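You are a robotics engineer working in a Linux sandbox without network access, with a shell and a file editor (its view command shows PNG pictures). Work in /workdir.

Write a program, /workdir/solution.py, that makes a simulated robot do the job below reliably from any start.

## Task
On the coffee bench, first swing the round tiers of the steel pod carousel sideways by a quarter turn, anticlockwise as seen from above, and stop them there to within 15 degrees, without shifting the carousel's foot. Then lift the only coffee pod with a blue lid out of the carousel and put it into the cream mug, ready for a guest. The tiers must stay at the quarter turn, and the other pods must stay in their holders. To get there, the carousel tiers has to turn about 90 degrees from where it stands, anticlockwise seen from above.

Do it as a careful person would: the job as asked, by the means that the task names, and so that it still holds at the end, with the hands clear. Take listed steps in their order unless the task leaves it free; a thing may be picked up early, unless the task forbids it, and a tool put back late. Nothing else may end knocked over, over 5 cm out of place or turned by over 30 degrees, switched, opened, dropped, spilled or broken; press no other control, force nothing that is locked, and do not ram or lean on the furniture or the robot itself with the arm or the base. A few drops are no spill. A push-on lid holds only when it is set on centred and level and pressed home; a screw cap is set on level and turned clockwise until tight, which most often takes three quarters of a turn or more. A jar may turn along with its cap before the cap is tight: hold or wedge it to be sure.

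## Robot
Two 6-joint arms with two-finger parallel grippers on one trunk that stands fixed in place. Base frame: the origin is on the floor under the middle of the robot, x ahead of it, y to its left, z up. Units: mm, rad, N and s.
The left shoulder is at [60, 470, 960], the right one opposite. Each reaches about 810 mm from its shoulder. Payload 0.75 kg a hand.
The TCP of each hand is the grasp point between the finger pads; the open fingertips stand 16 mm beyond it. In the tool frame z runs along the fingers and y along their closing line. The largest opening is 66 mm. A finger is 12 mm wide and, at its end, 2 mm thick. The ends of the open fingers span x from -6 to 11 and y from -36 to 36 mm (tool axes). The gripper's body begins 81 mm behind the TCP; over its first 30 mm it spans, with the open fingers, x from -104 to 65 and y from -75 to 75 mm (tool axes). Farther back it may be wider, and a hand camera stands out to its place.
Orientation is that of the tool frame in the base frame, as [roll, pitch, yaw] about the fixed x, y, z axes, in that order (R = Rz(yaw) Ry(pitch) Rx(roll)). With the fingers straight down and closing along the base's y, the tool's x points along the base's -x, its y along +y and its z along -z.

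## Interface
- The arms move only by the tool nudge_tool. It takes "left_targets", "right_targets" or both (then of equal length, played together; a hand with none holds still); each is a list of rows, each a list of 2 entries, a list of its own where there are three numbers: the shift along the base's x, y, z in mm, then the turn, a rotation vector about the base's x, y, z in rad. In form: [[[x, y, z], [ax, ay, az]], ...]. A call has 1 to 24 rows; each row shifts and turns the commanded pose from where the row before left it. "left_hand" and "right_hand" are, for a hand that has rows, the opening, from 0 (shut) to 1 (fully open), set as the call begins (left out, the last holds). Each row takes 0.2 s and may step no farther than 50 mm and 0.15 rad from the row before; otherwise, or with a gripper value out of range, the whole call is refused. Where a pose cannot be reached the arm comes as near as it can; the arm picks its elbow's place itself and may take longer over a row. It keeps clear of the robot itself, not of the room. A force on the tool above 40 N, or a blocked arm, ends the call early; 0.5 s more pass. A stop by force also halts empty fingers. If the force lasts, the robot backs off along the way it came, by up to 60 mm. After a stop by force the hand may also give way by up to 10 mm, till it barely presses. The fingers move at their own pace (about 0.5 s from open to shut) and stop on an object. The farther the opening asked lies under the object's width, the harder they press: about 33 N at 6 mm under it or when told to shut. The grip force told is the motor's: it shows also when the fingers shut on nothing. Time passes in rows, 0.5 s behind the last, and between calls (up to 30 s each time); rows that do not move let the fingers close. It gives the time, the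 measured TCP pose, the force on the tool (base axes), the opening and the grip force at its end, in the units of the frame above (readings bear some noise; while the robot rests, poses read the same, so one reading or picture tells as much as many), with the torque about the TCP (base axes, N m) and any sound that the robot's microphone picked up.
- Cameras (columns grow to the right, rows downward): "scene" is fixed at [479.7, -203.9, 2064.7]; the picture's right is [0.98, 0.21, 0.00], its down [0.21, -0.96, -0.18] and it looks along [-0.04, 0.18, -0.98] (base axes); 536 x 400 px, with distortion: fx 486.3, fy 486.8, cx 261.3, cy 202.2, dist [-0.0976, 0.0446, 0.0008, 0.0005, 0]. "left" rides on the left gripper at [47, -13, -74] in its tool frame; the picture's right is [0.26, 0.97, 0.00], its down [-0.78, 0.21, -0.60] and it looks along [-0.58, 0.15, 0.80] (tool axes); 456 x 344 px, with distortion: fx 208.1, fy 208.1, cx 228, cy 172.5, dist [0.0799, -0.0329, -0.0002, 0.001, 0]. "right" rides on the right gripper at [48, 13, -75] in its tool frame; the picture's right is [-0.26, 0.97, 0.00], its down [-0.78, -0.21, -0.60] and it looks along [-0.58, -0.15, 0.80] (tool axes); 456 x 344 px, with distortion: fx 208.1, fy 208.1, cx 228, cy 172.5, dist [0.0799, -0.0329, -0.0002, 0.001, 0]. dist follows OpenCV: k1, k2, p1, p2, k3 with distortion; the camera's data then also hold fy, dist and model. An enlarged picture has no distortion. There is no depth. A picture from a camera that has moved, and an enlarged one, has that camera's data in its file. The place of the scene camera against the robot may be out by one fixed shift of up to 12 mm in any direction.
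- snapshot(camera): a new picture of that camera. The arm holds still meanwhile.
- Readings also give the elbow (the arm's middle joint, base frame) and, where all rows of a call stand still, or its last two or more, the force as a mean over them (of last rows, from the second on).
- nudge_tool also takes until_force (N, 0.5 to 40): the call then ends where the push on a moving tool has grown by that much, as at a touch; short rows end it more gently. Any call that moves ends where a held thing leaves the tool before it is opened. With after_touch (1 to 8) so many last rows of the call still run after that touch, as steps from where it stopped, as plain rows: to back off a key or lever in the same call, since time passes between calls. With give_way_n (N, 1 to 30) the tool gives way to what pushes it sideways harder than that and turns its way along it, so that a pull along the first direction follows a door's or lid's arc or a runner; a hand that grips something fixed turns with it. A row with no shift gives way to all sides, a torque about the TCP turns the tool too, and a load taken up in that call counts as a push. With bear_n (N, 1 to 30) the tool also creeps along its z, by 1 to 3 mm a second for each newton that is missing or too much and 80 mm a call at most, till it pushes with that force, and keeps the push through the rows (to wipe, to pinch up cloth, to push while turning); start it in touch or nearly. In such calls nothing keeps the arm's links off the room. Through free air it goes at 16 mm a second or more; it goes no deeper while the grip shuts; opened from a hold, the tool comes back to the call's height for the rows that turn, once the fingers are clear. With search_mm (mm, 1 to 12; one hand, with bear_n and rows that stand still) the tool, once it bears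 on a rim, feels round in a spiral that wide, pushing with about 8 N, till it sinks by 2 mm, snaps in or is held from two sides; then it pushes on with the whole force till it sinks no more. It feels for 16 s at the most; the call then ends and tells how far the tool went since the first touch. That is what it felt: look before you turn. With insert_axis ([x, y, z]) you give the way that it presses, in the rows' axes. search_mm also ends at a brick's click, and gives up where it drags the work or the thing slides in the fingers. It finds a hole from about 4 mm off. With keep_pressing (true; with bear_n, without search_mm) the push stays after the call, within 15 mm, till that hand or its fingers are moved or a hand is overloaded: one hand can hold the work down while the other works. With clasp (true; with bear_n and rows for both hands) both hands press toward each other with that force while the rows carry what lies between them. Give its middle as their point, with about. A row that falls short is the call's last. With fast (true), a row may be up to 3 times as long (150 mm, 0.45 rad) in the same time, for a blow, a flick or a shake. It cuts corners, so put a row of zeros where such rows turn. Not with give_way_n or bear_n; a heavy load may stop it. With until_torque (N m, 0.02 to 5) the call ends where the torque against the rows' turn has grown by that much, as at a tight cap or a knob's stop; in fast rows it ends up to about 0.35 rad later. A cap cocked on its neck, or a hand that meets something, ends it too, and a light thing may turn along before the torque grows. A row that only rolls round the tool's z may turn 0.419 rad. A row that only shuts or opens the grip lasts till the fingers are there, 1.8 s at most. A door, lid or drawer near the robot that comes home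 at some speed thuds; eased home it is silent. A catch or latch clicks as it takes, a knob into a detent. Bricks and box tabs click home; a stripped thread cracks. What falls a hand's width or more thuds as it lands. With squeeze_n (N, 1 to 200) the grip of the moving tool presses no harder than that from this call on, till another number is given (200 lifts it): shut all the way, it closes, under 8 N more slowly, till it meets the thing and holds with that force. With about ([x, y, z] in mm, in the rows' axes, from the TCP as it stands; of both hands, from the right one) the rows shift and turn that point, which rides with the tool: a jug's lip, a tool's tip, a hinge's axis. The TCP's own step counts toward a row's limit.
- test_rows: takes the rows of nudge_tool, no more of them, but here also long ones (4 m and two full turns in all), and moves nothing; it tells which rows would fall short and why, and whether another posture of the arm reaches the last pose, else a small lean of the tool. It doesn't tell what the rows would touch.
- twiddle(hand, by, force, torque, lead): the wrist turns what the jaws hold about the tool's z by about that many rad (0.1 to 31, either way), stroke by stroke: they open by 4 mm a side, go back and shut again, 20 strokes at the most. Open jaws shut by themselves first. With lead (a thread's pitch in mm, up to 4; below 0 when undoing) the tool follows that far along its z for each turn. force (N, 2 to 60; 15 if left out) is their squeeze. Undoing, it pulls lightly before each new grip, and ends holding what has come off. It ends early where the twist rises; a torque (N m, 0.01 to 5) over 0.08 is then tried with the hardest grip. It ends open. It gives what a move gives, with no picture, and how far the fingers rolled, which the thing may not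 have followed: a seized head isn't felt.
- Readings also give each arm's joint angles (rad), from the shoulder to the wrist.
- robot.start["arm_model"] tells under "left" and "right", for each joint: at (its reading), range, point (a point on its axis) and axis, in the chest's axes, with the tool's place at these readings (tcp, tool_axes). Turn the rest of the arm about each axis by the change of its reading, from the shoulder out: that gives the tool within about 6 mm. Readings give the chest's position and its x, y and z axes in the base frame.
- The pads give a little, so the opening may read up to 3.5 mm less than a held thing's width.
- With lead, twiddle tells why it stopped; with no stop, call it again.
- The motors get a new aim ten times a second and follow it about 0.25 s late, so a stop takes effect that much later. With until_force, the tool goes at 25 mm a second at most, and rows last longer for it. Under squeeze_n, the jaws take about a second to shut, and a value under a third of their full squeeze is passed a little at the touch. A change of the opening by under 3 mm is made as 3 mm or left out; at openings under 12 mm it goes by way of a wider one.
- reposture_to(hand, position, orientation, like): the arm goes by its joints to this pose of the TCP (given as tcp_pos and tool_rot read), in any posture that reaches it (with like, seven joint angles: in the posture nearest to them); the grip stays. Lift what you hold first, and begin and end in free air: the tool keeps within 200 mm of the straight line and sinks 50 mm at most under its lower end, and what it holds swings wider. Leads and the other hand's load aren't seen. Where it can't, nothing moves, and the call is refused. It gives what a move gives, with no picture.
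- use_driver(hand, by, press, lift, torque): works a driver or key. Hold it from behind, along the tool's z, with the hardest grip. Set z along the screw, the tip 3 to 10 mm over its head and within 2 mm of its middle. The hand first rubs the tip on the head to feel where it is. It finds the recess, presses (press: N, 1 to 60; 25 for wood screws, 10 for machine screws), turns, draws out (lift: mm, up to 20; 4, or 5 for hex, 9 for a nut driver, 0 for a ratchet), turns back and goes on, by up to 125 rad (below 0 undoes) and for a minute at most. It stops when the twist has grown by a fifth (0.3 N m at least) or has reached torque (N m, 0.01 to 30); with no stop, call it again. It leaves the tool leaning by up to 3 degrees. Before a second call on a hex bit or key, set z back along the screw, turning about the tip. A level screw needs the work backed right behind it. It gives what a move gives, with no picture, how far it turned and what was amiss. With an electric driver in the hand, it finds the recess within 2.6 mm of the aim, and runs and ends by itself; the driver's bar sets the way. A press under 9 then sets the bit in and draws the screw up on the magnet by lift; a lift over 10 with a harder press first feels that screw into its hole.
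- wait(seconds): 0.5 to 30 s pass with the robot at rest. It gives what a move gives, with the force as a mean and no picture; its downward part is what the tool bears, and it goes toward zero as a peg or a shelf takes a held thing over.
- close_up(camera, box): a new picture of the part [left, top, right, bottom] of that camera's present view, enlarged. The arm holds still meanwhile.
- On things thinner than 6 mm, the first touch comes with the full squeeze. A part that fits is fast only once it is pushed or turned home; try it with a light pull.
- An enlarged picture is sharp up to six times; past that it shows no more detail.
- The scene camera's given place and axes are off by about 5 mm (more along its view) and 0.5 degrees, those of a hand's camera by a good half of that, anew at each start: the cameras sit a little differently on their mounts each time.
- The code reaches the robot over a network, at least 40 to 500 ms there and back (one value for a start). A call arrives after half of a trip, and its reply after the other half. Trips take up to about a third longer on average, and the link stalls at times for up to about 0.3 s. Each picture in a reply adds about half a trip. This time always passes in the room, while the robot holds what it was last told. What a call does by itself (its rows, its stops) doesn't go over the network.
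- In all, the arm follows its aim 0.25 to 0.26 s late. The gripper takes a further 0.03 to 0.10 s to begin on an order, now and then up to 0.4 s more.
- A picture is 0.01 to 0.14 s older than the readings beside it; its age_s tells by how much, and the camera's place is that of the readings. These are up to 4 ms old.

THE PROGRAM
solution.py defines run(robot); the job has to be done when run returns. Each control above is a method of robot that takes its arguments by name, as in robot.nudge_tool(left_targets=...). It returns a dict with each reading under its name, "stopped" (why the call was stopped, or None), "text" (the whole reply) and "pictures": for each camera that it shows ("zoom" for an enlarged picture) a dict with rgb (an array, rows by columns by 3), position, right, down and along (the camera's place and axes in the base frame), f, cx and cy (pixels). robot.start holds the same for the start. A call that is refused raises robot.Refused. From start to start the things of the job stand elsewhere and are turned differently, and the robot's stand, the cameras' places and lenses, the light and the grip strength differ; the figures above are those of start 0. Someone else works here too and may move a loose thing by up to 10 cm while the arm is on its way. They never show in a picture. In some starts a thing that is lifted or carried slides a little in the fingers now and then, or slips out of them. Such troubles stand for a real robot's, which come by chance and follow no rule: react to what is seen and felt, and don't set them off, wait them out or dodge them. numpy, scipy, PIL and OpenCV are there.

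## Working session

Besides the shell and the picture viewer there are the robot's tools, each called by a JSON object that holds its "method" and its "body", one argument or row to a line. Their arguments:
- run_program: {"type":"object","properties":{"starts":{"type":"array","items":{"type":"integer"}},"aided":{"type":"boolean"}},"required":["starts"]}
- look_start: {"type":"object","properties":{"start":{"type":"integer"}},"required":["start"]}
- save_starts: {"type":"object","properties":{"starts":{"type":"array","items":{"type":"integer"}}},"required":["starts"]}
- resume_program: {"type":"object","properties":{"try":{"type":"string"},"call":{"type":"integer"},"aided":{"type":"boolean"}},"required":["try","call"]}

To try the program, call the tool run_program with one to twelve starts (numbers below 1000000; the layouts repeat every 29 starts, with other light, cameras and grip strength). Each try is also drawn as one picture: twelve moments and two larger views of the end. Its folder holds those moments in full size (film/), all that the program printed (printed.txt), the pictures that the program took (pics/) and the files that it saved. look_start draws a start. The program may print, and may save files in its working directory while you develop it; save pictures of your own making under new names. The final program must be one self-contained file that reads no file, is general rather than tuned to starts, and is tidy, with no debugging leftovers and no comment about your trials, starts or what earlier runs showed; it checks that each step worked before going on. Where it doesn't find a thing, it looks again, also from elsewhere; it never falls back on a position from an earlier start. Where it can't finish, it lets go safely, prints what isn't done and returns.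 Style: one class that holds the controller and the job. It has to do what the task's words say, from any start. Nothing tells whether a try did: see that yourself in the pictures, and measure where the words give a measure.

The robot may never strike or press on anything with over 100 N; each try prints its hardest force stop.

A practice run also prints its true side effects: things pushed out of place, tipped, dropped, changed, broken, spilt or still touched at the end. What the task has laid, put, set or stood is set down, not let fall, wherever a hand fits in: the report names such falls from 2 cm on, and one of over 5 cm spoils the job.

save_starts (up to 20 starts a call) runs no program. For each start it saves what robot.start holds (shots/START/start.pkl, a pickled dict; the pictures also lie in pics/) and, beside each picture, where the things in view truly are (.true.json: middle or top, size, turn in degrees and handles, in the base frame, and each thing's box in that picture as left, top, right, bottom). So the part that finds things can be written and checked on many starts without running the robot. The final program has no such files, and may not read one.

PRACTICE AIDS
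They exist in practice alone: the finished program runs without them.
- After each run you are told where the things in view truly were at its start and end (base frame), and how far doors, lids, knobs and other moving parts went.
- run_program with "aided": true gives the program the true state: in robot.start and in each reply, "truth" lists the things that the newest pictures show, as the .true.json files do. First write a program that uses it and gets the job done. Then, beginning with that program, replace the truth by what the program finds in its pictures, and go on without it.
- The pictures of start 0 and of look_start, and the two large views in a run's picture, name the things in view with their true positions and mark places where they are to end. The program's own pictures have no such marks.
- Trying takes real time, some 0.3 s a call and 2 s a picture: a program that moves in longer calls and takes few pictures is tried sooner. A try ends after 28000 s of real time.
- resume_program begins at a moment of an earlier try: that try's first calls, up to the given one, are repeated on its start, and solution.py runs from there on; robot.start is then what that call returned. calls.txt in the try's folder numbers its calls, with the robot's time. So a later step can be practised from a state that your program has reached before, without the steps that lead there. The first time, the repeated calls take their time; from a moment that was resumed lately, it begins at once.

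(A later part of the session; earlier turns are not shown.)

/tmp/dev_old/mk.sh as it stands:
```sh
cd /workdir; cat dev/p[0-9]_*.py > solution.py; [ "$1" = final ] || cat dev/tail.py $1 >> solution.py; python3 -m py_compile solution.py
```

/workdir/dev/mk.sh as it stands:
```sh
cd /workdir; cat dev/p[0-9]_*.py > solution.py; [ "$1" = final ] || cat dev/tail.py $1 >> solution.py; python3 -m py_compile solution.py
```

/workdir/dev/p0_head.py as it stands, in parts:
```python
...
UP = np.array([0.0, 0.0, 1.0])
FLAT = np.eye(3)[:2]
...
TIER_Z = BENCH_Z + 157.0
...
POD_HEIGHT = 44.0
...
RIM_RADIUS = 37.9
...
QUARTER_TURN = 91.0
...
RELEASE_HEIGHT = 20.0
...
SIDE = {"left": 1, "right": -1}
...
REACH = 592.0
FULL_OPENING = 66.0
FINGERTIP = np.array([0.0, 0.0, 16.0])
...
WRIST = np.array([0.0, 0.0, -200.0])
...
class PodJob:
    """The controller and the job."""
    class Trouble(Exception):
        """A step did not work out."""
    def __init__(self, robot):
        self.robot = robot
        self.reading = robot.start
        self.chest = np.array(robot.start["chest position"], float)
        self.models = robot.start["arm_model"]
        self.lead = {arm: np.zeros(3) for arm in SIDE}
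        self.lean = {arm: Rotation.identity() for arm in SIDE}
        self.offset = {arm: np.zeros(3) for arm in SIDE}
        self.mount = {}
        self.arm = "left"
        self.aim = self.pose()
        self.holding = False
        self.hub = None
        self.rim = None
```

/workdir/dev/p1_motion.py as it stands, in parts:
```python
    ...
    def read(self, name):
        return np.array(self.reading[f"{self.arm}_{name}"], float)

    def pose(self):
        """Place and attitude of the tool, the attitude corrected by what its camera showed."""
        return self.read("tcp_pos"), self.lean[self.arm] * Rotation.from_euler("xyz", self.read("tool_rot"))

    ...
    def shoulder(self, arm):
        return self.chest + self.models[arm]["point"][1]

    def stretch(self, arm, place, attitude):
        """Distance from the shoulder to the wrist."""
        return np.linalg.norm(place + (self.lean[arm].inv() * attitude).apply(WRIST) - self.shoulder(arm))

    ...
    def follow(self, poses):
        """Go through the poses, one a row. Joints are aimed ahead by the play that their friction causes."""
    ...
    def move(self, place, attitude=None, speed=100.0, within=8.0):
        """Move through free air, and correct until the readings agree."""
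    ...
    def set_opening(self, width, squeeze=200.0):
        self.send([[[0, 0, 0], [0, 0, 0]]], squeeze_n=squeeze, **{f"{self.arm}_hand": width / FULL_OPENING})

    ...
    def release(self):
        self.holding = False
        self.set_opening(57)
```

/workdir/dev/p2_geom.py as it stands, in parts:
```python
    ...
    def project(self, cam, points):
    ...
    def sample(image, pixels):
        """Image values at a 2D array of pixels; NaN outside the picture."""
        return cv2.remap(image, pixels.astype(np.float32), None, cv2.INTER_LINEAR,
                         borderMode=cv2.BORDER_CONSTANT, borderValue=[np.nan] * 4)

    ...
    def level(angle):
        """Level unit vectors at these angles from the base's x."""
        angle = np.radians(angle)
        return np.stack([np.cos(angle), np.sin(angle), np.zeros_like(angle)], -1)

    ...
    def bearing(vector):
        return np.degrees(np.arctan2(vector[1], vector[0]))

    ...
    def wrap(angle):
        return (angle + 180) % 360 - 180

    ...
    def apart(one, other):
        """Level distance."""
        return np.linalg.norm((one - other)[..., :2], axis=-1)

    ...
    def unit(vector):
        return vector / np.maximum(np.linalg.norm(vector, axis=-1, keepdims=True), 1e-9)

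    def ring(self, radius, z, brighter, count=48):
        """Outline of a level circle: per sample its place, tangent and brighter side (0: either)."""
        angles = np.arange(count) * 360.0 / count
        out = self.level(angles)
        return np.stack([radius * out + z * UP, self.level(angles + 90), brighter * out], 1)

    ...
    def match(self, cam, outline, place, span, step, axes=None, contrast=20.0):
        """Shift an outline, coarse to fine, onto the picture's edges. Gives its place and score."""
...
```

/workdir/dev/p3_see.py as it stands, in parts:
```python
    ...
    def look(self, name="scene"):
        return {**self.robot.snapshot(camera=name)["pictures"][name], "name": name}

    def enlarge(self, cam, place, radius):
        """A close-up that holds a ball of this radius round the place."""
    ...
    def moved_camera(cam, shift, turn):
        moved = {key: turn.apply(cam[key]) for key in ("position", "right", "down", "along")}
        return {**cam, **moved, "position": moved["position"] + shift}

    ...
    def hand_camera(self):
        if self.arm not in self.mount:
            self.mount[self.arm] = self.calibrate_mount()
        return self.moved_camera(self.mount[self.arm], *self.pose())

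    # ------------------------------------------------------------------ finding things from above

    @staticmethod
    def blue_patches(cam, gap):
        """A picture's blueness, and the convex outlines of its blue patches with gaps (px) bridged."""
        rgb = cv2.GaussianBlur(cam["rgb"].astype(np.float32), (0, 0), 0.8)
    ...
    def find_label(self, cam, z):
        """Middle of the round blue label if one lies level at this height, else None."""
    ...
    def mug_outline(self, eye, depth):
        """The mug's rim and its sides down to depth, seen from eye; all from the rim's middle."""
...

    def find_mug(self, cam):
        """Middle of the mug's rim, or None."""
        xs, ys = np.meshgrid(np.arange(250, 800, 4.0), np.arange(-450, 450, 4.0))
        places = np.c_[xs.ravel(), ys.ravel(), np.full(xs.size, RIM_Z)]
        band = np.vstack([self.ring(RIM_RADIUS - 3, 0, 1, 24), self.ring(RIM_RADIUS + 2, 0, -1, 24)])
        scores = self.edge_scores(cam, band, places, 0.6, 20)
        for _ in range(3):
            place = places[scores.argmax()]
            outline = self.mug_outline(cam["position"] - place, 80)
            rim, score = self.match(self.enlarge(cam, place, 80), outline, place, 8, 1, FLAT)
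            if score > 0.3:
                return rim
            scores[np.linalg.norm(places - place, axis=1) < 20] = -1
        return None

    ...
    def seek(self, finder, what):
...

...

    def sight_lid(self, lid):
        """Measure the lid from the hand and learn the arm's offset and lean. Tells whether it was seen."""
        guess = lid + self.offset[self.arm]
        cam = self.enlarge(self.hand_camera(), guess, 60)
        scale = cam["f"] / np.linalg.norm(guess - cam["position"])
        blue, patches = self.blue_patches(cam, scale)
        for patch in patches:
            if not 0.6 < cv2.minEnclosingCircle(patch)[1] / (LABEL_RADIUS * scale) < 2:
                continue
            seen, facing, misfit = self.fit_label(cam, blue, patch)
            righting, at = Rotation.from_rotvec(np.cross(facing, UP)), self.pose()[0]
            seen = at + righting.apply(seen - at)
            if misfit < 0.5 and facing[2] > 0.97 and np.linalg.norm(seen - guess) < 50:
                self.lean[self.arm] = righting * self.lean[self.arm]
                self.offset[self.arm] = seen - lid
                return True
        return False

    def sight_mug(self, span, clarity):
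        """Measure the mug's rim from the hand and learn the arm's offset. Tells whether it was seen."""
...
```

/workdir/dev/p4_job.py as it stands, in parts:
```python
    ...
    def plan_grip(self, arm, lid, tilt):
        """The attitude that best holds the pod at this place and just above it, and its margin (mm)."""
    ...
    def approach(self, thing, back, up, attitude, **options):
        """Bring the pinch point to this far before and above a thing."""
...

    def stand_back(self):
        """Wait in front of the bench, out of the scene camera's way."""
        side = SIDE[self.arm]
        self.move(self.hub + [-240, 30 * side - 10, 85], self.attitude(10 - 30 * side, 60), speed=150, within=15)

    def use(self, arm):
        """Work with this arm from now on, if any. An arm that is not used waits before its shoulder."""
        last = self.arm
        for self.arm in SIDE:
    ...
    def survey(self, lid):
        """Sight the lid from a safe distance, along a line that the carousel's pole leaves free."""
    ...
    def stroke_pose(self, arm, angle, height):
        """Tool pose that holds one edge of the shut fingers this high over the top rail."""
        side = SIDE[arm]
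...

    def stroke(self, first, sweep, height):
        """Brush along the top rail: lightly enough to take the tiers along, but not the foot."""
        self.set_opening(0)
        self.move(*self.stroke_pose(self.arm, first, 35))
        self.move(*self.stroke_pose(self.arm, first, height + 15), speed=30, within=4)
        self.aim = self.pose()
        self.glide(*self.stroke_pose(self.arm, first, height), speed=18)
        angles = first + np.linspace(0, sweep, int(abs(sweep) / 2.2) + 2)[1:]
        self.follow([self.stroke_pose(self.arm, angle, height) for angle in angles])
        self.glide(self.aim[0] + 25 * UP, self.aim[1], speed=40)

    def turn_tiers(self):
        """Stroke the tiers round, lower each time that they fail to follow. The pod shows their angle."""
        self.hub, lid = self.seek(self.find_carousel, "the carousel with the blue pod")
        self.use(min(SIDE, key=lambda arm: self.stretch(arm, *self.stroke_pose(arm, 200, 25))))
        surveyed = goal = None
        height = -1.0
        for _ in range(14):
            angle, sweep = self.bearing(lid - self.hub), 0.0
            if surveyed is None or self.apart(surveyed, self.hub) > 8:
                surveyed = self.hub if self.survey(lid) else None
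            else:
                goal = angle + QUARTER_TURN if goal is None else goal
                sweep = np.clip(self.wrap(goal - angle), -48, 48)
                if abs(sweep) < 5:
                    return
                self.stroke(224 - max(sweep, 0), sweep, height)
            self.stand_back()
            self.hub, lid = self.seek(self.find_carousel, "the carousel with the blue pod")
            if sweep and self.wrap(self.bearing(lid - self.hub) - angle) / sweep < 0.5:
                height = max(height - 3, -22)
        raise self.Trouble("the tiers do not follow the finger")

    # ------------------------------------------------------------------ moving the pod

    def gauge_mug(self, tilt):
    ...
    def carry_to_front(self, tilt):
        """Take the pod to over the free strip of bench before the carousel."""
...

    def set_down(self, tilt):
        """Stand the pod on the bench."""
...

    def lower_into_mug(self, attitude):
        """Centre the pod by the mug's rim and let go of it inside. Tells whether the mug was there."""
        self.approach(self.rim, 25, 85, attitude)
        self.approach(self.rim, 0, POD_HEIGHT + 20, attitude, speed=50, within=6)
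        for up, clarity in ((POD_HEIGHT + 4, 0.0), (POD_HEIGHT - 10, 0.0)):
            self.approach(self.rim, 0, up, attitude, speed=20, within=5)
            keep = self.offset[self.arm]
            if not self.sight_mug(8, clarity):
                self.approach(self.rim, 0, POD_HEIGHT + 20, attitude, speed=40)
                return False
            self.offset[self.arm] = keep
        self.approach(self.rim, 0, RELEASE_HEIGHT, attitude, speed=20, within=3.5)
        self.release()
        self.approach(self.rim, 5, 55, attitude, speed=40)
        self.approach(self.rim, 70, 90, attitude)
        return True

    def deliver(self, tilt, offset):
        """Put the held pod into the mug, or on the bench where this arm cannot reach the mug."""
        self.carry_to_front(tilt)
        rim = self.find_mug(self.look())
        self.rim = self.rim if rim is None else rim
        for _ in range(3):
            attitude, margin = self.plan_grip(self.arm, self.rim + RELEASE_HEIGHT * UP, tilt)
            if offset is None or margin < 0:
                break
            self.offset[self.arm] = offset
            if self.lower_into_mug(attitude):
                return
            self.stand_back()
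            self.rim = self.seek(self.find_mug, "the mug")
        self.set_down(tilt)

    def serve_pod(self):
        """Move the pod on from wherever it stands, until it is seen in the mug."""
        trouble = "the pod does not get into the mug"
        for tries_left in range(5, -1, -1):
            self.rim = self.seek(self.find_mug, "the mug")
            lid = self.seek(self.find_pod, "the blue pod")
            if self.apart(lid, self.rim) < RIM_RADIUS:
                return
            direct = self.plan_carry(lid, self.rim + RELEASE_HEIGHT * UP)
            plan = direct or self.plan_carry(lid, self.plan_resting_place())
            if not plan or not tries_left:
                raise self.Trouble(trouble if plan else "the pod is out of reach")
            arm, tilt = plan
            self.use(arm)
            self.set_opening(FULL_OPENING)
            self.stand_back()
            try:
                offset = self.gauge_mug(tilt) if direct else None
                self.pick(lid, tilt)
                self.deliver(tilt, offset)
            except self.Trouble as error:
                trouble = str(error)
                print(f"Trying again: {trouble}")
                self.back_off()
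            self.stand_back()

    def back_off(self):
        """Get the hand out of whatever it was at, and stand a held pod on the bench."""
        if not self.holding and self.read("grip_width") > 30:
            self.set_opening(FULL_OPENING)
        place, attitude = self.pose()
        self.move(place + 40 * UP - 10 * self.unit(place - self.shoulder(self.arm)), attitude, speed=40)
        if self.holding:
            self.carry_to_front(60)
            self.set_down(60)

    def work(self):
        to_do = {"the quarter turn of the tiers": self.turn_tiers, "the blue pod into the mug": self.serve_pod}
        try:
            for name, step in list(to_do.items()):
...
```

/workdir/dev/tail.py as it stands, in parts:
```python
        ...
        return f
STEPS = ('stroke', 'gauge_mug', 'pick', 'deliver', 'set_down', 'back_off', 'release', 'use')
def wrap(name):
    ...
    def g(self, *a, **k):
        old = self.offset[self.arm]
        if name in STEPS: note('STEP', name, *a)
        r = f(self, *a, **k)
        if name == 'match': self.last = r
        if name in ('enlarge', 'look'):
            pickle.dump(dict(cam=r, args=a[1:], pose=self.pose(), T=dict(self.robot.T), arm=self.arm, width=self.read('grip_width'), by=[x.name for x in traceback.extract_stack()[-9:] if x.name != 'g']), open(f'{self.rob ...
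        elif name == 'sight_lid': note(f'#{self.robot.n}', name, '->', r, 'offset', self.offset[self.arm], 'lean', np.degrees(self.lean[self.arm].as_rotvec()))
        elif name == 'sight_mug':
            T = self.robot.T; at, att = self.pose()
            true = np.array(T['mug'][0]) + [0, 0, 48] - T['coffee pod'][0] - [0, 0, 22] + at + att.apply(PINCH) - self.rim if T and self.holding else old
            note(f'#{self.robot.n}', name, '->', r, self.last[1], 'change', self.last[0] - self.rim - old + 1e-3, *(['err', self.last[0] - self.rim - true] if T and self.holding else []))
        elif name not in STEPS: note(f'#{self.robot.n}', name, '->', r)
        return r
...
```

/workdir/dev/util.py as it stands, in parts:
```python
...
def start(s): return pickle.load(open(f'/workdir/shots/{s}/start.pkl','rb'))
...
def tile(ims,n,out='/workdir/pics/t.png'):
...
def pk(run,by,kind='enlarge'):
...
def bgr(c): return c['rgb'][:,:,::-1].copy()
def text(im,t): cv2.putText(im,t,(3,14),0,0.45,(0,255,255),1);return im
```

View /workdir/pics/t.png

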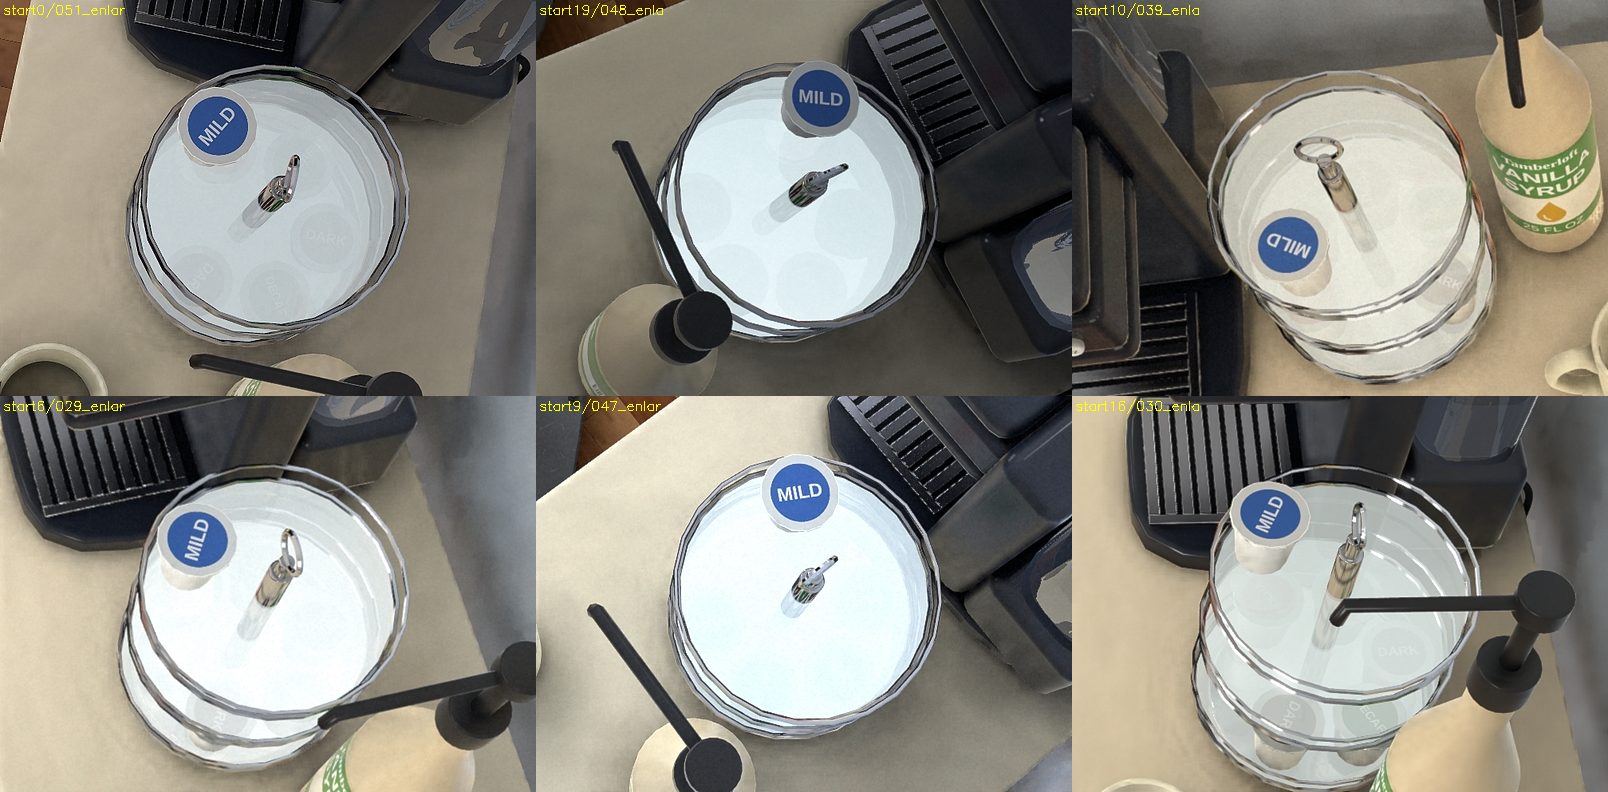

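```bash
cd /workdir && python3 - <<'E'
import re
def sub(f,a,b):
    s=open(f).read(); assert s.count(a)==1,(f,a,s.count(a)); open(f,'w').write(s.replace(a,b))
def subdef(f,name,new):
    s=open(f).read()
    m=re.search(r'    def %s\(.*?(?=\n    (def |@|# ---)|\n\ndef |\Z)'%name,s,re.S); assert m,name
    open(f,'w').write(s[:m.start()]+new.lstrip('\n')+s[m.end():])
open('dev/ed.py','w').write('''import re
def sub(f,a,b):
    f='/workdir/dev/'+f
    s=open(f).read(); assert s.count(a)==1,(f,a,s.count(a)); open(f,'w').write(s.replace(a,b))
def subdef(f,name,new):
    f='/workdir/dev/'+f
    s=open(f).read()
    m=re.search(r'    def %s\\(.*?(?=\\n    (def |@|# ---)|\\n\\ndef |\\Z)'%name,s,re.S); assert m,name
    open(f,'w').write(s[:m.start()]+new.lstrip('\\n')+s[m.end():])
''')
subdef('dev/p3_see.py','views','''
    def look_out(self, arm):
        """A picture of the bench from this arm's raised hand, levelled by the lid if that is in view."""
        self.use(arm)
        self.set_opening(FULL_OPENING)
        self.move(self.shoulder(arm) + [215, -350 * SIDE[arm], 270], self.attitude(-22 * SIDE[arm], 25), speed=150)
        offset = self.offset[arm]
        lid = self.find_label(self.hand_view(), TIER_Z + POD_HEIGHT)
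        if lid is not None and self.sight_lid(lid, 120):
            self.offset[arm][:2] = offset[:2]
        return self.hand_view()

    def views(self):
        """Pictures of the bench: from above, again with the hands out of the way, then from each hand."""
        yield self.look()
        if not self.holding:
            self.use(None)
            yield self.look()
            yield from map(self.look_out, SIDE)
''')
sub('dev/p3_see.py','''        return self.moved_camera(self.mount[self.arm], *self.pose())
''','''        return self.moved_camera(self.mount[self.arm], *self.pose())

    def hand_view(self):
        """A picture from the hand that places things as the scene camera does."""
        cam = self.hand_camera()
        return {**cam, "position": cam["position"] - self.offset[self.arm], "rgb": self.look(self.arm)["rgb"]}
''')
sub('dev/p3_see.py','def sight_lid(self, lid):','def sight_lid(self, lid, span=50):')
sub('dev/p3_see.py','np.linalg.norm(seen - guess) < 50','np.linalg.norm(seen - guess) < span')
subdef('dev/p4_job.py','turn_tiers','''
    def turn_tiers(self):
        """Stroke the tiers round, lower each time that they fail to follow. The pod shows their angle."""
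        self.hub, lid = self.seek(self.find_carousel, "the carousel with the blue pod")
        arm = min(SIDE, key=lambda arm: self.stretch(arm, *self.stroke_pose(arm, 200, 25)))
        surveyed = None
        height = -2.0
        for _ in range(16):
            angle, sweep = self.bearing(lid - self.hub), 0.0
            if self.goal is not None and abs(self.wrap(self.goal - angle)) < 5:
                return
            self.use(arm)
            if surveyed is None or self.apart(surveyed, self.hub) > 8:
                surveyed = self.hub if self.survey(lid) else None
            else:
                self.goal = angle + QUARTER_TURN if self.goal is None else self.goal
                sweep = np.clip(self.wrap(self.goal - angle), -48, 48)
                self.stroke(self.plan_stroke(lid, sweep), sweep, height)
            self.stand_back()
            self.hub, lid = self.seek(self.find_carousel, "the carousel with the blue pod")
            if sweep and self.wrap(self.bearing(lid - self.hub) - angle) / sweep < 0.5:
                height = max(height - 3, -22)
        raise self.Trouble("the tiers do not follow the finger")
''')
sub('dev/p4_job.py','''    def stroke(self, first, sweep, height):
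''','''    def plan_stroke(self, lid, sweep):
        """The angle at which a stroke begins: at the front, with the fingertips clear of the pod."""
        for first in sorted(range(132, 241, 2), key=lambda angle: abs(angle + max(sweep, 0) - 224)):
            poses = [self.stroke_pose(self.arm, angle, 0) for angle in np.linspace(first, first + sweep, 5)]
            tips = np.array([place + attitude.apply(FINGERTIP) for place, attitude in poses])
            if self.apart(tips, lid + self.offset[self.arm]).min() > 45:
                return first
        raise self.Trouble("the pod is in the finger's way")

    def stroke(self, first, sweep, height):
''')
sub('dev/p4_job.py','''        self.set_opening(0)
        self.move(*self.stroke_pose''','''        self.set_opening(0)
        self.stand_back()
        self.move(*self.stroke_pose''')
subdef('dev/p4_job.py','lower_into_mug','''
    def lower_into_mug(self, attitude, wary):
        """Let go of the pod inside the mug; if wary, only where both cameras show the mug still in place."""
        self.approach(self.rim, 90, 100, attitude)
        rim = self.find_mug(self.look()) if wary else self.rim
        if rim is None or self.apart(rim, self.rim) > 5:
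            return False
        self.approach(self.rim, 0, POD_HEIGHT + 20, attitude, speed=70, within=5)
        self.approach(self.rim, 0, POD_HEIGHT - 11, attitude, speed=25, within=5)
        if not self.sight_mug(8, 0.16) and wary:
            self.approach(self.rim, 0, POD_HEIGHT + 25, attitude, speed=40)
            return False
        self.approach(self.rim, 0, RELEASE_HEIGHT, attitude, speed=20, within=3.5)
        self.release()
        self.approach(self.rim, 5, 55, attitude, speed=40)
        self.approach(self.rim, 70, 90, attitude)
        return True
''')
subdef('dev/p4_job.py','deliver','''
    def deliver(self, tilt, offset):
        """Put the held pod into the mug, or on the bench where this arm cannot reach the mug."""
        self.carry_to_front(tilt)
        wary = True
        for _ in range(3):
            attitude, margin = self.plan_grip(self.arm, self.rim + RELEASE_HEIGHT * UP, tilt)
            if offset is None or margin < -5:
                break
            self.offset[self.arm] = offset
            if self.lower_into_mug(attitude, wary):
                return
            self.stand_back()
            before, self.rim = self.rim, self.seek(self.find_mug, "the mug")
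            wary = self.apart(before, self.rim) > 5
        self.set_down(tilt)
''')
sub('dev/p0_head.py','''        self.rim = None
''','''        self.rim = None
        self.goal = None
''')
subdef('dev/p4_job.py','stand_back','''
    def stand_back(self):
        """Wait in front of the bench, out of the scene camera's way."""
        side = SIDE[self.arm]
        place = self.hub + [-240, 30 * side - 10, 85]
        if np.linalg.norm(self.pose()[0] - place) > 25:
            self.move(place, self.attitude(10 - 30 * side, 60), speed=150, within=15)
''')
E
sh dev/mk.sh; python3 - <<'E'
import sys;sys.path.insert(0,'/workdir/dev')
from util import *
class R: start=start(0)
j=PodJob(R); print(j.shoulder('left'))
for arm in SIDE:
    p=j.shoulder(arm) + [215, -350 * SIDE[arm], 270];print(p,j.stretch(arm,p,j.attitude(-22*SIDE[arm],25)))
j.hub=np.array([570,65,1087.])
for j.arm in SIDE:
  for a,sw in ((57,48),(100,48),(105,43),(120,28),(140,8),(156,-8),(170,-22),(148,48),(196,43),(239,48),(287,43)):
    try: print(j.arm,a,sw,j.plan_stroke(j.hub+55*j.level(a),sw))
    except Exception as e: print(j.arm,a,sw,e)
E
```

```text
[ 60.  470.  959.9]
[ 275.   120.  1229.9] 568.8966544843115
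[ 275.  -120.  1229.9] 568.8966544843115
left 57 48 176
left 100 48 176
left 105 43 180
left 120 28 196
left 140 8 216
left 156 -8 224
left 170 -22 226
left 148 48 192
left 196 43 220
left 239 48 136
left 287 43 176
right 57 48 176
right 100 48 176
right 105 43 180
right 120 28 196
right 140 8 216
right 156 -8 224
right 170 -22 236
right 148 48 200
right 196 43 228
right 239 48 144
right 287 43 178
```

```bash
cd /workdir && python3 - <<'E'
import sys;sys.path.insert(0,'dev')
from ed import *
sub('p0_head.py','''        self.goal = None
''','')
sub('p3_see.py',"[215, -350 * SIDE[arm], 270], self.attitude(-22 * SIDE[arm], 25)","[280, -335 * SIDE[arm], 330], self.attitude(-30 * SIDE[arm], 42)")
subdef('p4_job.py','turn_tiers','''
    def turn_tiers(self):
        """Stroke the tiers round, lower each time that they fail to follow. The pod shows their angle."""
        self.hub, lid = self.seek(self.find_carousel, "the carousel with the blue pod")
        arm = min(SIDE, key=lambda arm: self.stretch(arm, *self.stroke_pose(arm, 200, 25)))
        surveyed = goal = None
        height = -1.0
        for _ in range(16):
            angle, sweep = self.bearing(lid - self.hub), 0.0
            if goal is not None and abs(self.wrap(goal - angle)) < 5:
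                return
            self.use(arm)
            if surveyed is None or self.apart(surveyed, self.hub) > 8:
                surveyed = self.hub if self.survey(lid) else None
            else:
                goal = angle + QUARTER_TURN if goal is None else goal
                sweep = np.clip(self.wrap(goal - angle), -48, 48)
                self.stroke(self.plan_stroke(lid, sweep), sweep, height)
            self.stand_back()
            self.hub, lid = self.seek(self.find_carousel, "the carousel with the blue pod")
            if sweep and self.wrap(self.bearing(lid - self.hub) - angle) / sweep < 0.5:
                height = max(height - 3, -22)
        raise self.Trouble("the tiers do not follow the finger")
''')
subdef('p4_job.py','lower_into_mug','''
    def lower_into_mug(self, attitude, sure):
        """Let go of the pod in the mug's mouth. Unless sure of its place, only where the hand camera sees it."""
        self.approach(self.rim, 0, POD_HEIGHT + 20, attitude, speed=70, within=5)
        self.approach(self.rim, 0, POD_HEIGHT - 11, attitude, speed=25, within=5)
        if not self.sight_mug(8, 0.16) and not sure:
            self.approach(self.rim, 0, POD_HEIGHT + 25, attitude, speed=40)
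            return False
        self.approach(self.rim, 0, RELEASE_HEIGHT, attitude, speed=20, within=3.5)
        self.release()
        self.approach(self.rim, 5, 55, attitude, speed=40)
        self.approach(self.rim, 70, 90, attitude)
        return True
''')
subdef('p4_job.py','deliver','''
    def deliver(self, tilt, offset):
        """Put the held pod into the mug, following the mug if it is moved. Tells whether it could."""
        for attempt in range(3):
            self.offset[self.arm] = offset
            attitude, margin = self.plan_grip(self.arm, self.rim + RELEASE_HEIGHT * UP, tilt)
            if margin < -8:
                break
            self.approach(self.rim, 90, 100, attitude)
            rim = self.find_mug(self.look())
            if rim is None:
                self.stand_back()
                rim = self.find_mug(self.look())
            if rim is not None and self.apart(rim, self.rim) > 5:
                self.rim = rim
            elif self.lower_into_mug(attitude, sure=attempt > 0 and rim is not None):
                return True
        return False
''')
sub('p4_job.py','''                self.deliver(tilt, offset)
''','''                self.carry_to_front(tilt)
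                if not (direct and self.deliver(tilt, offset)):
                    self.set_down(tilt)
''')
E
cat > dev/x_blind.py <<'E'
_look = PodJob.look
def look(self, name="scene"):
    c = _look(self, name)
    if name == 'scene': c['rgb'] = c['rgb'] * 0 + 90
    return c
PodJob.look = look
_enl = PodJob.enlarge
def enl(self, cam, *a):
    if cam['name'] == 'scene': return cam
    return _enl(self, cam, *a)
PodJob.enlarge = enl
E
sed -i "s/        elif name not in STEPS: note/        elif name not in STEPS and name != 'match': note/; s/^STEPS = (/STEPS = ('look_out', /" dev/tail.py
sed -i "s/        if name == 'match': self.last = r/        if name == 'match': self.last = r\n        if name in ('find_mug', 'find_carousel'): note(f'#{self.robot.n}', name, '->', r, getattr(self, 'last', [0, 0])[1]); return r/" dev/tail.py
sh dev/mk.sh dev/x_blind.py
```

```text
(no output)
```

{"method": "run_program", "body": {
  "starts": [11,12,14],
  "aided": true
}}

```text
start 11: the program ran to its end; ended at 201 s after 148 calls; force stops 0; side effects: none; picture: runs/013_start11/film.png
truly, at the start (base frame, mm): carousel tiers middle [570.0, 115.0, 1019.0], turned to 0.0 degrees (shut 0.0, open 360.0); coffee pod middle [600.0, 161.0, 1109.0], turned -30.0 degrees; mug middle [452.0, -63.0, 977.0], turned -13.0 degrees; toaster cancel button middle [460.0, -465.0, 968.0], slid to -0.0 (shut 0.0, open 2.0); toaster browning dial middle [457.0, -525.0, 968.0], turned to 100.0 degrees (shut 0.0, open 250.0); brewer lid middle [519.0, 315.0, 1205.0], turned to -0.0 degrees (shut 0.0, open 80.0); toaster lever middle [565.0, -495.0, 1053.0], slid to -0.0 (shut 0.0, open 76.0); sugar packet dish middle [500.0, 485.0, 960.0], turned -90.0 degrees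; sugar packet middle [500.0, 485.0, 948.0], turned -82.0 degrees; brass weight middle [450.0, -290.0, 955.0], turned -90.0 degrees; toaster middle [582.0, -495.0, 1025.0], turned -90.0 degrees; pod coffee brewer middle [590.0, 315.0, 1076.0], turned -90.0 degrees; dark roast pouch middle [680.0, 485.0, 1065.0], turned -80.0 degrees; brewer water tank middle [681.0, 315.0, 1132.0], turned -90.0 degrees; painted glass bowl middle [620.0, -240.0, 993.0], turned -90.0 degrees; coffee pod middle [522.0, 142.0, 977.0], turned 150.0 degrees
truly, at the end (base frame, mm): carousel tiers middle [570.0, 115.0, 1019.0], turned to 91.0 degrees (shut 0.0, open 360.0); coffee pod middle [456.0, 52.0, 952.0], turned 38.0 degrees; mug middle [452.0, -63.0, 977.0], turned -13.0 degrees; small cup button middle [463.0, 360.0, 1158.0], slid to -0.0 (shut 0.0, open 3.0); syrup pump middle [604.0, -15.0, 1276.0], slid to -0.0 (shut 0.0, open 20.0); large cup button middle [463.0, 270.0, 1158.0], slid to -0.0 (shut 0.0, open 3.0); brewer lid middle [519.0, 315.0, 1205.0], turned to -0.0 degrees (shut 0.0, open 80.0); sugar packet dish middle [500.0, 485.0, 960.0], turned -90.0 degrees; sugar packet middle [500.0, 485.0, 948.0], turned -82.0 degrees; syrup bottle middle [620.0, -15.0, 1077.0], turned -90.0 degrees; brass weight middle [450.0, -290.0, 955.0], turned -90.0 degrees; pod coffee brewer middle [590.0, 315.0, 1076.0], turned -90.0 degrees; coffee pod middle [543.0, 67.0, 977.0], turned -119.0 degrees; painted glass bowl middle [620.0, -240.0, 993.0], turned -90.0 degrees
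truly, parts that move: carousel tiers turns from 0 (shut) to 360 (open) degrees: 0 at the start, 0 to 91.1 on the way, 91 at the end; toaster cancel button slides from 0 (shut) to 2 (open) mm: -0 at the start, -0 to -0 on the way, -0 at the end; toaster browning dial turns from 0 (shut) to 250 (open) degrees: 100 at the start, 100 to 100 on the way, 100 at the end; brewer lid turns from 0 (shut) to 80 (open) degrees: -0 at the start, -0 to -0 on the way, -0 at the end; toaster lever slides from 0 (shut) to 76 (open) mm: -0 at the start, -0 to -0 on the way, -0 at the end; syrup pump slides from 0 (shut) to 20 (open) mm: -0 at the start, -0 to -0 on the way, -0 at the end; large cup button slides from 0 (shut) to 3 (open) mm: -0 at the start, -0 to -0 on the way, -0 at the end; small cup button slides from 0 (shut) to 3 (open) mm: -0 at the start, -0 to -0 on the way, -0 at the end
Not done: the blue pod into the mug (the mug is not to be seen)
The hand is not clear (the right arm cannot reach [ 336. -141. 1328.])

start 12: the program ran to its end; ended at 300 s after 256 calls; force stops 0; side effects: none; picture: runs/013_start12/film.png
truly, at the start (base frame, mm): carousel tiers middle [570.0, 65.0, 1019.0], turned to 0.0 degrees (shut 0.0, open 360.0); coffee pod middle [600.0, 111.0, 1109.0], turned -30.0 degrees; mug middle [452.0, -105.0, 977.0], turned -80.0 degrees; small cup button middle [463.0, 310.0, 1158.0], slid to -0.0 (shut 0.0, open 3.0); toaster cancel button middle [460.0, -515.0, 968.0], slid to -0.0 (shut 0.0, open 2.0); toaster browning dial middle [457.0, -575.0, 968.0], turned to 100.0 degrees (shut 0.0, open 250.0); sugar packet dish middle [500.0, 435.0, 960.0], turned -90.0 degrees; brass weight middle [450.0, -340.0, 955.0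], turned -90.0 degrees; sugar packet middle [500.0, 435.0, 948.0], turned -82.0 degrees; toaster lever middle [565.0, -545.0, 1053.0], slid to -0.0 (shut 0.0, open 76.0); brewer lid middle [519.0, 265.0, 1205.0], turned to -0.0 degrees (shut 0.0, open 80.0); toaster middle [582.0, -545.0, 1025.0], turned -90.0 degrees; pod coffee brewer middle [590.0, 265.0, 1076.0], turned -90.0 degrees; painted glass bowl middle [620.0, -290.0, 993.0], turned -90.0 degrees; dark roast pouch middle [680.0, 435.0, 1065.0], turned -80.0 degrees; brewer water tank middle [681.0, 265.0, 1132.0], turned -90.0 degrees
truly, at the end (base frame, mm): carousel tiers middle [570.0, 65.0, 1019.0], turned to 0.0 degrees (shut 0.0, open 360.0); coffee pod middle [600.0, 111.0, 1109.0], turned -30.0 degrees; mug middle [452.0, -105.0, 977.0], turned -80.0 degrees; large cup button middle [463.0, 220.0, 1158.0], slid to -0.0 (shut 0.0, open 3.0); brewer lid middle [519.0, 265.0, 1205.0], turned to -0.0 degrees (shut 0.0, open 80.0); toaster cancel button middle [460.0, -515.0, 968.0], slid to -0.0 (shut 0.0, open 2.0); small cup button middle [463.0, 310.0, 1158.0], slid to -0.0 (shut 0.0, open 3.0); toaster browning dial middle [457.0, -575.0, 968.0], turned to 100.0 degrees (shut 0.0, open 250.0); brass weight middle [450.0, -340.0, 955.0], turned -90.0 degrees; toaster lever middle [565.0, -545.0, 1053.0], slid to -0.0 (shut 0.0, open 76.0); toaster middle [582.0, -545.0, 1025.0], turned -90.0 degrees; syrup pump middle [604.0, -65.0, 1276.0], slid to -0.0 (shut 0.0, open 20.0); coffee pod middle [522.0, 92.0, 977.0], turned 150.0 degrees; pod coffee brewer middle [590.0, 265.0, 1076.0], turned -90.0 degrees; coffee pod middle [522.0, 37.0, 977.0], turned -150.0 degrees; painted glass bowl middle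 [620.0, -290.0, 993.0], turned -90.0 degrees
truly, parts that move: carousel tiers turns from 0 (shut) to 360 (open) degrees: 0 at the start, 0 to 0 on the way, 0 at the end; small cup button slides from 0 (shut) to 3 (open) mm: -0 at the start, -0 to -0 on the way, -0 at the end; toaster cancel button slides from 0 (shut) to 2 (open) mm: -0 at the start, -0 to -0 on the way, -0 at the end; toaster browning dial turns from 0 (shut) to 250 (open) degrees: 100 at the start, 100 to 100 on the way, 100 at the end; toaster lever slides from 0 (shut) to 76 (open) mm: -0 at the start, -0 to -0 on the way, -0 at the end; brewer lid turns from 0 (shut) to 80 (open) degrees: -0 at the start, -0 to -0 on the way, -0 at the end; syrup pump slides from 0 (shut) to 20 (open) mm: -0 at the start, -0 to -0 on the way, -0 at the end; large cup button slides from 0 (shut) to 3 (open) mm: -0 at the start, -0 to -0 on the way, -0 at the end
Not done: the quarter turn of the tiers and the blue pod into the mug (the tiers do not follow the finger)

start 14: the program ran to its end; ended at 207 s after 140 calls; force stops 0; side effects: none; picture: runs/013_start14/film.png
truly, at the start (base frame, mm): carousel tiers middle [570.0, 65.0, 1019.0], turned to 0.0 degrees (shut 0.0, open 360.0); coffee pod middle [600.0, 111.0, 1109.0], turned -30.0 degrees; mug middle [456.0, -98.0, 977.0], turned -86.0 degrees; large cup button middle [463.0, 220.0, 1158.0], slid to -0.0 (shut 0.0, open 3.0); toaster cancel button middle [460.0, -515.0, 968.0], slid to -0.0 (shut 0.0, open 2.0); toaster browning dial middle [457.0, -575.0, 968.0], turned to 100.0 degrees (shut 0.0, open 250.0); small cup button middle [463.0, 310.0, 1158.0], slid to -0.0 (shut 0.0, open 3.0); brass weight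 middle [450.0, -340.0, 955.0], turned -90.0 degrees; toaster lever middle [565.0, -545.0, 1053.0], slid to -0.0 (shut 0.0, open 76.0); brewer lid middle [519.0, 265.0, 1205.0], turned to -0.0 degrees (shut 0.0, open 80.0); toaster middle [582.0, -545.0, 1025.0], turned -90.0 degrees; coffee pod middle [522.0, 92.0, 977.0], turned 150.0 degrees; coffee pod middle [522.0, 37.0, 977.0], turned -150.0 degrees; painted glass bowl middle [620.0, -290.0, 993.0], turned -90.0 degrees; pod coffee brewer middle [590.0, 265.0, 1076.0], turned -90.0 degrees; syrup pump middle [604.0, -65.0, 1276.0], slid to -0.0 (shut 0.0, open 20.0)
truly, at the end (base frame, mm): carousel tiers middle [570.0, 65.0, 1019.0], turned to 84.3 degrees (shut 0.0, open 360.0); coffee pod middle [451.0, -76.0, 959.0], turned 6.0 degrees; mug middle [456.0, -98.0, 977.0], turned -86.0 degrees; small cup button middle [463.0, 310.0, 1158.0], slid to -0.0 (shut 0.0, open 3.0); syrup pump middle [604.0, -65.0, 1276.0], slid to -0.0 (shut 0.0, open 20.0); large cup button middle [463.0, 220.0, 1158.0], slid to -0.0 (shut 0.0, open 3.0); brewer lid middle [519.0, 265.0, 1205.0], turned to -0.0 degrees (shut 0.0, open 80.0); sugar packet dish middle [500.0, 435.0, 960.0], turned -90.0 degrees; syrup bottle middle [620.0, -65.0, 1077.0], turned -90.0 degrees; pod coffee brewer middle [590.0, 265.0, 1076.0], turned -90.0 degrees; coffee pod middle [538.0, 20.0, 977.0], turned -126.0 degrees
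truly, parts that move: carousel tiers turns from 0 (shut) to 360 (open) degrees: 0 at the start, 0 to 84.4 on the way, 84.3 at the end; large cup button slides from 0 (shut) to 3 (open) mm: -0 at the start, -0 to -0 on the way, -0 at the end; toaster cancel button slides from 0 (shut) to 2 (open) mm: -0 at the start, -0 to -0 on the way, -0 at the end; toaster browning dial turns from 0 (shut) to 250 (open) degrees: 100 at the start, 100 to 100 on the way, 100 at the end; small cup button slides from 0 (shut) to 3 (open) mm: -0 at the start, -0 to -0 on the way, -0 at the end; toaster lever slides from 0 (shut) to 76 (open) mm: -0 at the start, -0 to -0 on the way, -0 at the end; brewer lid turns from 0 (shut) to 80 (open) degrees: -0 at the start, -0 to -0 on the way, -0 at the end; syrup pump slides from 0 (shut) to 20 (open) mm: -0 at the start, -0 to -0 on the way, -0 at the end
Not done: the blue pod into the mug (the mug is not to be seen)
```

```bash
cd /workdir && grep -E "STEP (stroke|gauge|pick|deli|set|back|rel)|sight_|find_(mug|carousel) -> [(\[]" runs/013_start12/log.txt | head -16 | cut -c1-130; for s in 11 14; do echo == $s; grep -E "STEP (look_out|gauge|pick|deli|set|back|rel)|sight_mug|find_mug|find_pod" runs/013_start$s/log.txt | tail -30| cut -c1-130; done
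cat > /tmp/a.py <<'E'
import sys;sys.path.insert(0,'dev')
from util import *
ims=[]
for d in [d for d in pk('013_start12','find_carousel') if d['cam']['name']!='scene'][:3]: ims.append(text(bgr(d['cam']),d['f'][4:20]))
for d in pk('013_start11','sight_mug')[-1:]: ims.append(text(bgr(d['cam']),d['f'][4:20]))
for s in (11,14):
  L=pk(f'013_start{s}','hand_view','look')
  for d in (L[-4],L[-1]): ims.append(text(bgr(d['cam']),d['f'][4:20]))
tile(ims,4)
E
python3 /tmp/a.py
```

```text
#9 sight_lid -> True offset [-39.5 8.9 6.8] lean [0.4 2.2 0.0]
#11 find_carousel -> ([559.6 46.9 1087.0] [593.2 90.8 1131.0]) 0.35
#16 sight_lid -> True offset [7.4 6.8 5.5] lean [-0.8 1.4 -0.0]
#25 sight_lid -> True offset [-2.0 12.1 6.2] lean [0.0 1.8 -0.0]
#27 find_carousel -> ([551.5 39.2 1087.0] [584.4 83.2 1131.0]) 0.34
#31 sight_lid -> True offset [15.3 13.2 4.3] lean [-1.1 1.6 -0.0]
#39 sight_lid -> True offset [7.4 18.8 6.2] lean [0.3 2.1 -0.0]
#41 find_carousel -> ([544.2 35.0 1087.0] [577.8 78.6 1131.0]) 0.33
#45 sight_lid -> True offset [23.4 18.2 4.2] lean [-1.0 1.4 -0.0]
#53 sight_lid -> True offset [12.6 24.6 5.6] lean [0.4 2.0 0.0]
#55 find_carousel -> ([535.7 30.5 1087.0] [571.0 73.4 1131.0]) 0.34
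#60 sight_lid -> True offset [29.6 22.0 5.3] lean [-1.1 1.3 -0.0]
#69 sight_lid -> True offset [17.6 28.4 6.9] lean [0.1 2.1 -0.0]
#71 find_carousel -> ([529.9 24.8 1087.0] [563.0 68.8 1131.0]) 0.34
#76 sight_lid -> True offset [38.3 25.7 4.7] lean [-1.1 1.3 -0.0]
#84 sight_lid -> True offset [28.5 31.9 6.0] lean [0.2 1.8 -0.0]
== 11
STEP look_out left
STEP look_out left
STEP look_out left
STEP look_out left
STEP look_out left
#79 find_mug -> None 0.00
#81 find_mug -> None 0.00
STEP look_out left
#90 find_mug -> None 0.11
STEP look_out right
#100 find_mug -> [674.2 316.2 1025.0] 0.32
#101 find_pod -> None
#103 find_pod -> None
STEP look_out left
#109 find_pod -> [522.5 136.4 1131.0]
STEP pick [522.5 136.4 1131.0] 54
STEP set_down 54
STEP release
#128 find_mug -> None 0.00
#130 find_mug -> None 0.00
STEP look_out left
#138 find_mug -> None 0.12
STEP look_out right
#147 find_mug -> None 0.09
STEP back_off
== 14
STEP look_out left
STEP look_out left
STEP look_out left
STEP look_out left
#66 find_mug -> None 0.00
#68 find_mug -> None 0.00
STEP look_out left
#74 find_mug -> [466.8 -72.5 1025.0] 0.36
#75 find_pod -> None
#77 find_pod -> None
STEP look_out left
#83 find_pod -> [532.4 109.9 1131.0]
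STEP gauge_mug 62
#87 sight_mug -> True 0.58 change [-5.3 -1.4 1.5]
#90 sight_mug -> True 0.44 change [-2.0 -2.4 -0.5]
STEP pick [532.4 109.9 1131.0] 62
STEP deliver 62 [-8.7 -6.3 -0.3]
#105 find_mug -> None 0.00
#107 find_mug -> None 0.00
#111 sight_mug -> True 0.35 change [-0.8 -0.2 1.0] err [-1.8 1.0 3.6]
STEP release
#118 find_mug -> None 0.00
#120 find_mug -> None 0.00
STEP look_out left
#128 find_mug -> None 0.05
STEP look_out right
#138 find_mug -> None 0.07
STEP back_off
```

View /workdir/pics/t.png

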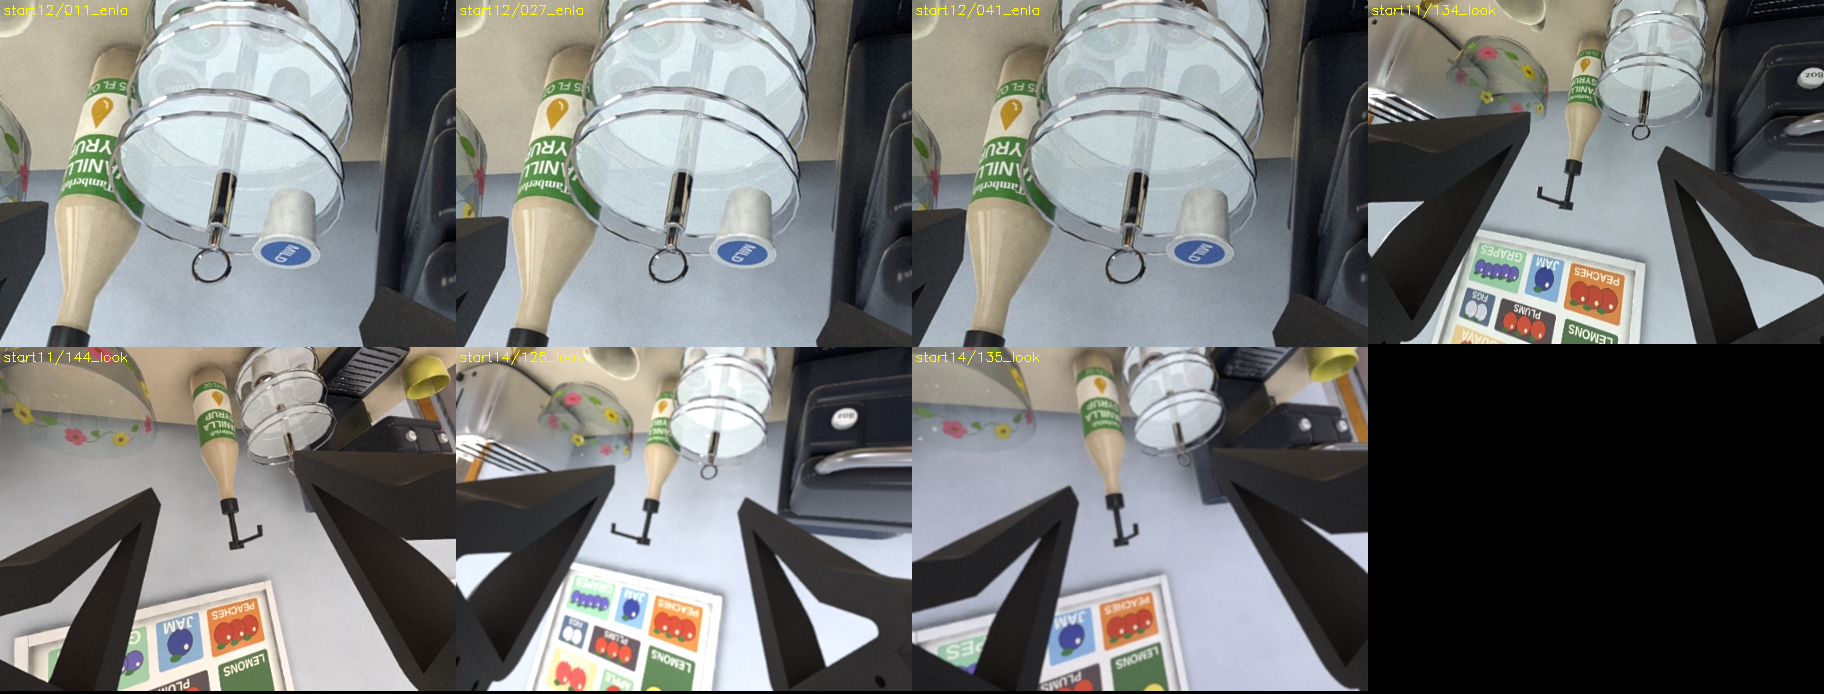

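```bash
cd /workdir && python3 - <<'E'
import sys;sys.path.insert(0,'dev')
from ed import *
subdef('p3_see.py','look_out','''
    def look_out(self, arm, tilt):
        """A picture of the bench from this arm's raised hand, levelled by the lid if that is in view."""
        self.use(arm)
        self.set_opening(FULL_OPENING)
        attitude = self.attitude(-30 * SIDE[arm], tilt)
        self.move(self.shoulder(arm) + [165, -270 * SIDE[arm], 478] - attitude.apply(WRIST), attitude, speed=150)
        offset = self.offset[arm]
        lid = self.find_label(self.hand_view(), TIER_Z + POD_HEIGHT)
        if lid is not None and self.sight_lid(lid, 100):
            self.offset[arm][:2] = offset[:2]
        return self.hand_view()
''')
sub('p3_see.py','''            yield from map(self.look_out, SIDE)
''','''            yield from (self.look_out(arm, tilt) for arm in SIDE for tilt in (42, 12))
''')
subdef('p3_see.py','hand_view','''
    def hand_view(self):
        """A whole picture from the hand, for finding things by their known heights."""
        cam = self.hand_camera()
        return {**cam, "position": cam["position"] - self.offset[self.arm] * UP, "rgb": self.look(self.arm)["rgb"]}
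''')
sub('p3_see.py','''            outline = self.mug_outline(cam["position"] - place, 80)
            rim, score = self.match(self.enlarge(cam, place, 80), outline, place, 8, 1, FLAT)
            if score > 0.3:
                return rim
''','''            near = self.enlarge(cam, place, 80)
            rim, score = self.match(near, self.mug_outline(cam["position"] - place, 80), place, 8, 1, FLAT)
            if score > 0.33 and self.is_pale(near, rim + self.ring(RIM_RADIUS, 0, 0)[:, 0]):
                return rim
''')
sub('p3_see.py','''    def find_mug(self, cam):
        """Middle of the mug's rim, or None."""
''','''    def is_pale(self, cam, points):
        colour = np.nansum(self.sample(cam["rgb"].astype(np.float32), self.project(cam, points[None]))[0], axis=0)
        return colour.min() > 0.5 * colour.max()

    def find_mug(self, cam):
        """Middle of the cream mug's rim, or None."""
''')
subdef('p4_job.py','back_off','''
    def back_off(self):
        """Lift the hand out of whatever it was at, and stand a held pod on the bench."""
        if not self.holding and self.read("grip_width") > 30:
            self.set_opening(FULL_OPENING)
        place, attitude = self.pose()
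        place += 40 * UP
        excess = max(self.stretch(self.arm, place, attitude) - REACH + 10, 0)
        self.move(place - excess * self.unit(place - self.shoulder(self.arm)), attitude, speed=40)
        if self.holding:
            self.carry_to_front(60)
            self.set_down(60)
''')
E
sh dev/mk.sh dev/x_blind.py; grep -A14 "STEP set_down" runs/013_start11/log.txt | cut -c1-120
```

```text
STEP set_down 54
  #122 t165 l 4 [451.9 51.0 1098.1] e [-4.1 1.9 2.6] h-15/t54/r-0 s549 F7 w47.5/10 
      TRUE coffee pod ([451.0, 50.0, 1076.0], 1)
  #123 t168 l 9 [454.3 51.5 1001.3] e [-1.7 2.4 0.8] h-15/t54/r0 s517 F6 w47.5/10 
  #124 t170 l 9 [455.6 51.8 974.3] e [-0.4 2.7 8.8] h-15/t54/r0 s478 F10 w47.1/9 
      TRUE coffee pod ([456.0, 52.0, 952.0], 0)
STEP release
  #125 t172 l 1 [455.0 52.9 966.2] e [-1.0 3.8 0.7] h-15/t54/r0 s467 F5 w57.4/0 
  #126 t174 l 10 [444.4 50.8 1071.7] e [2.9 -2.1 -3.8] h-15/t54/r-0 s466 F9 w57.4/0 
  #127 t176 l 6 [328.7 124.0 1181.6] e [0.6 -2.0 9.6] h-20/t60/r-0 s502 F15 w57.4/0 
#128 find_mug -> None 0.00
STEP use None
  #129 t180 l 9 [257.4 474.6 1184.9] e [-2.6 4.5 4.9] h-0/t20/r-0 s448 F14 w57.4/0 
#130 find_mug -> None 0.00
STEP look_out left
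```

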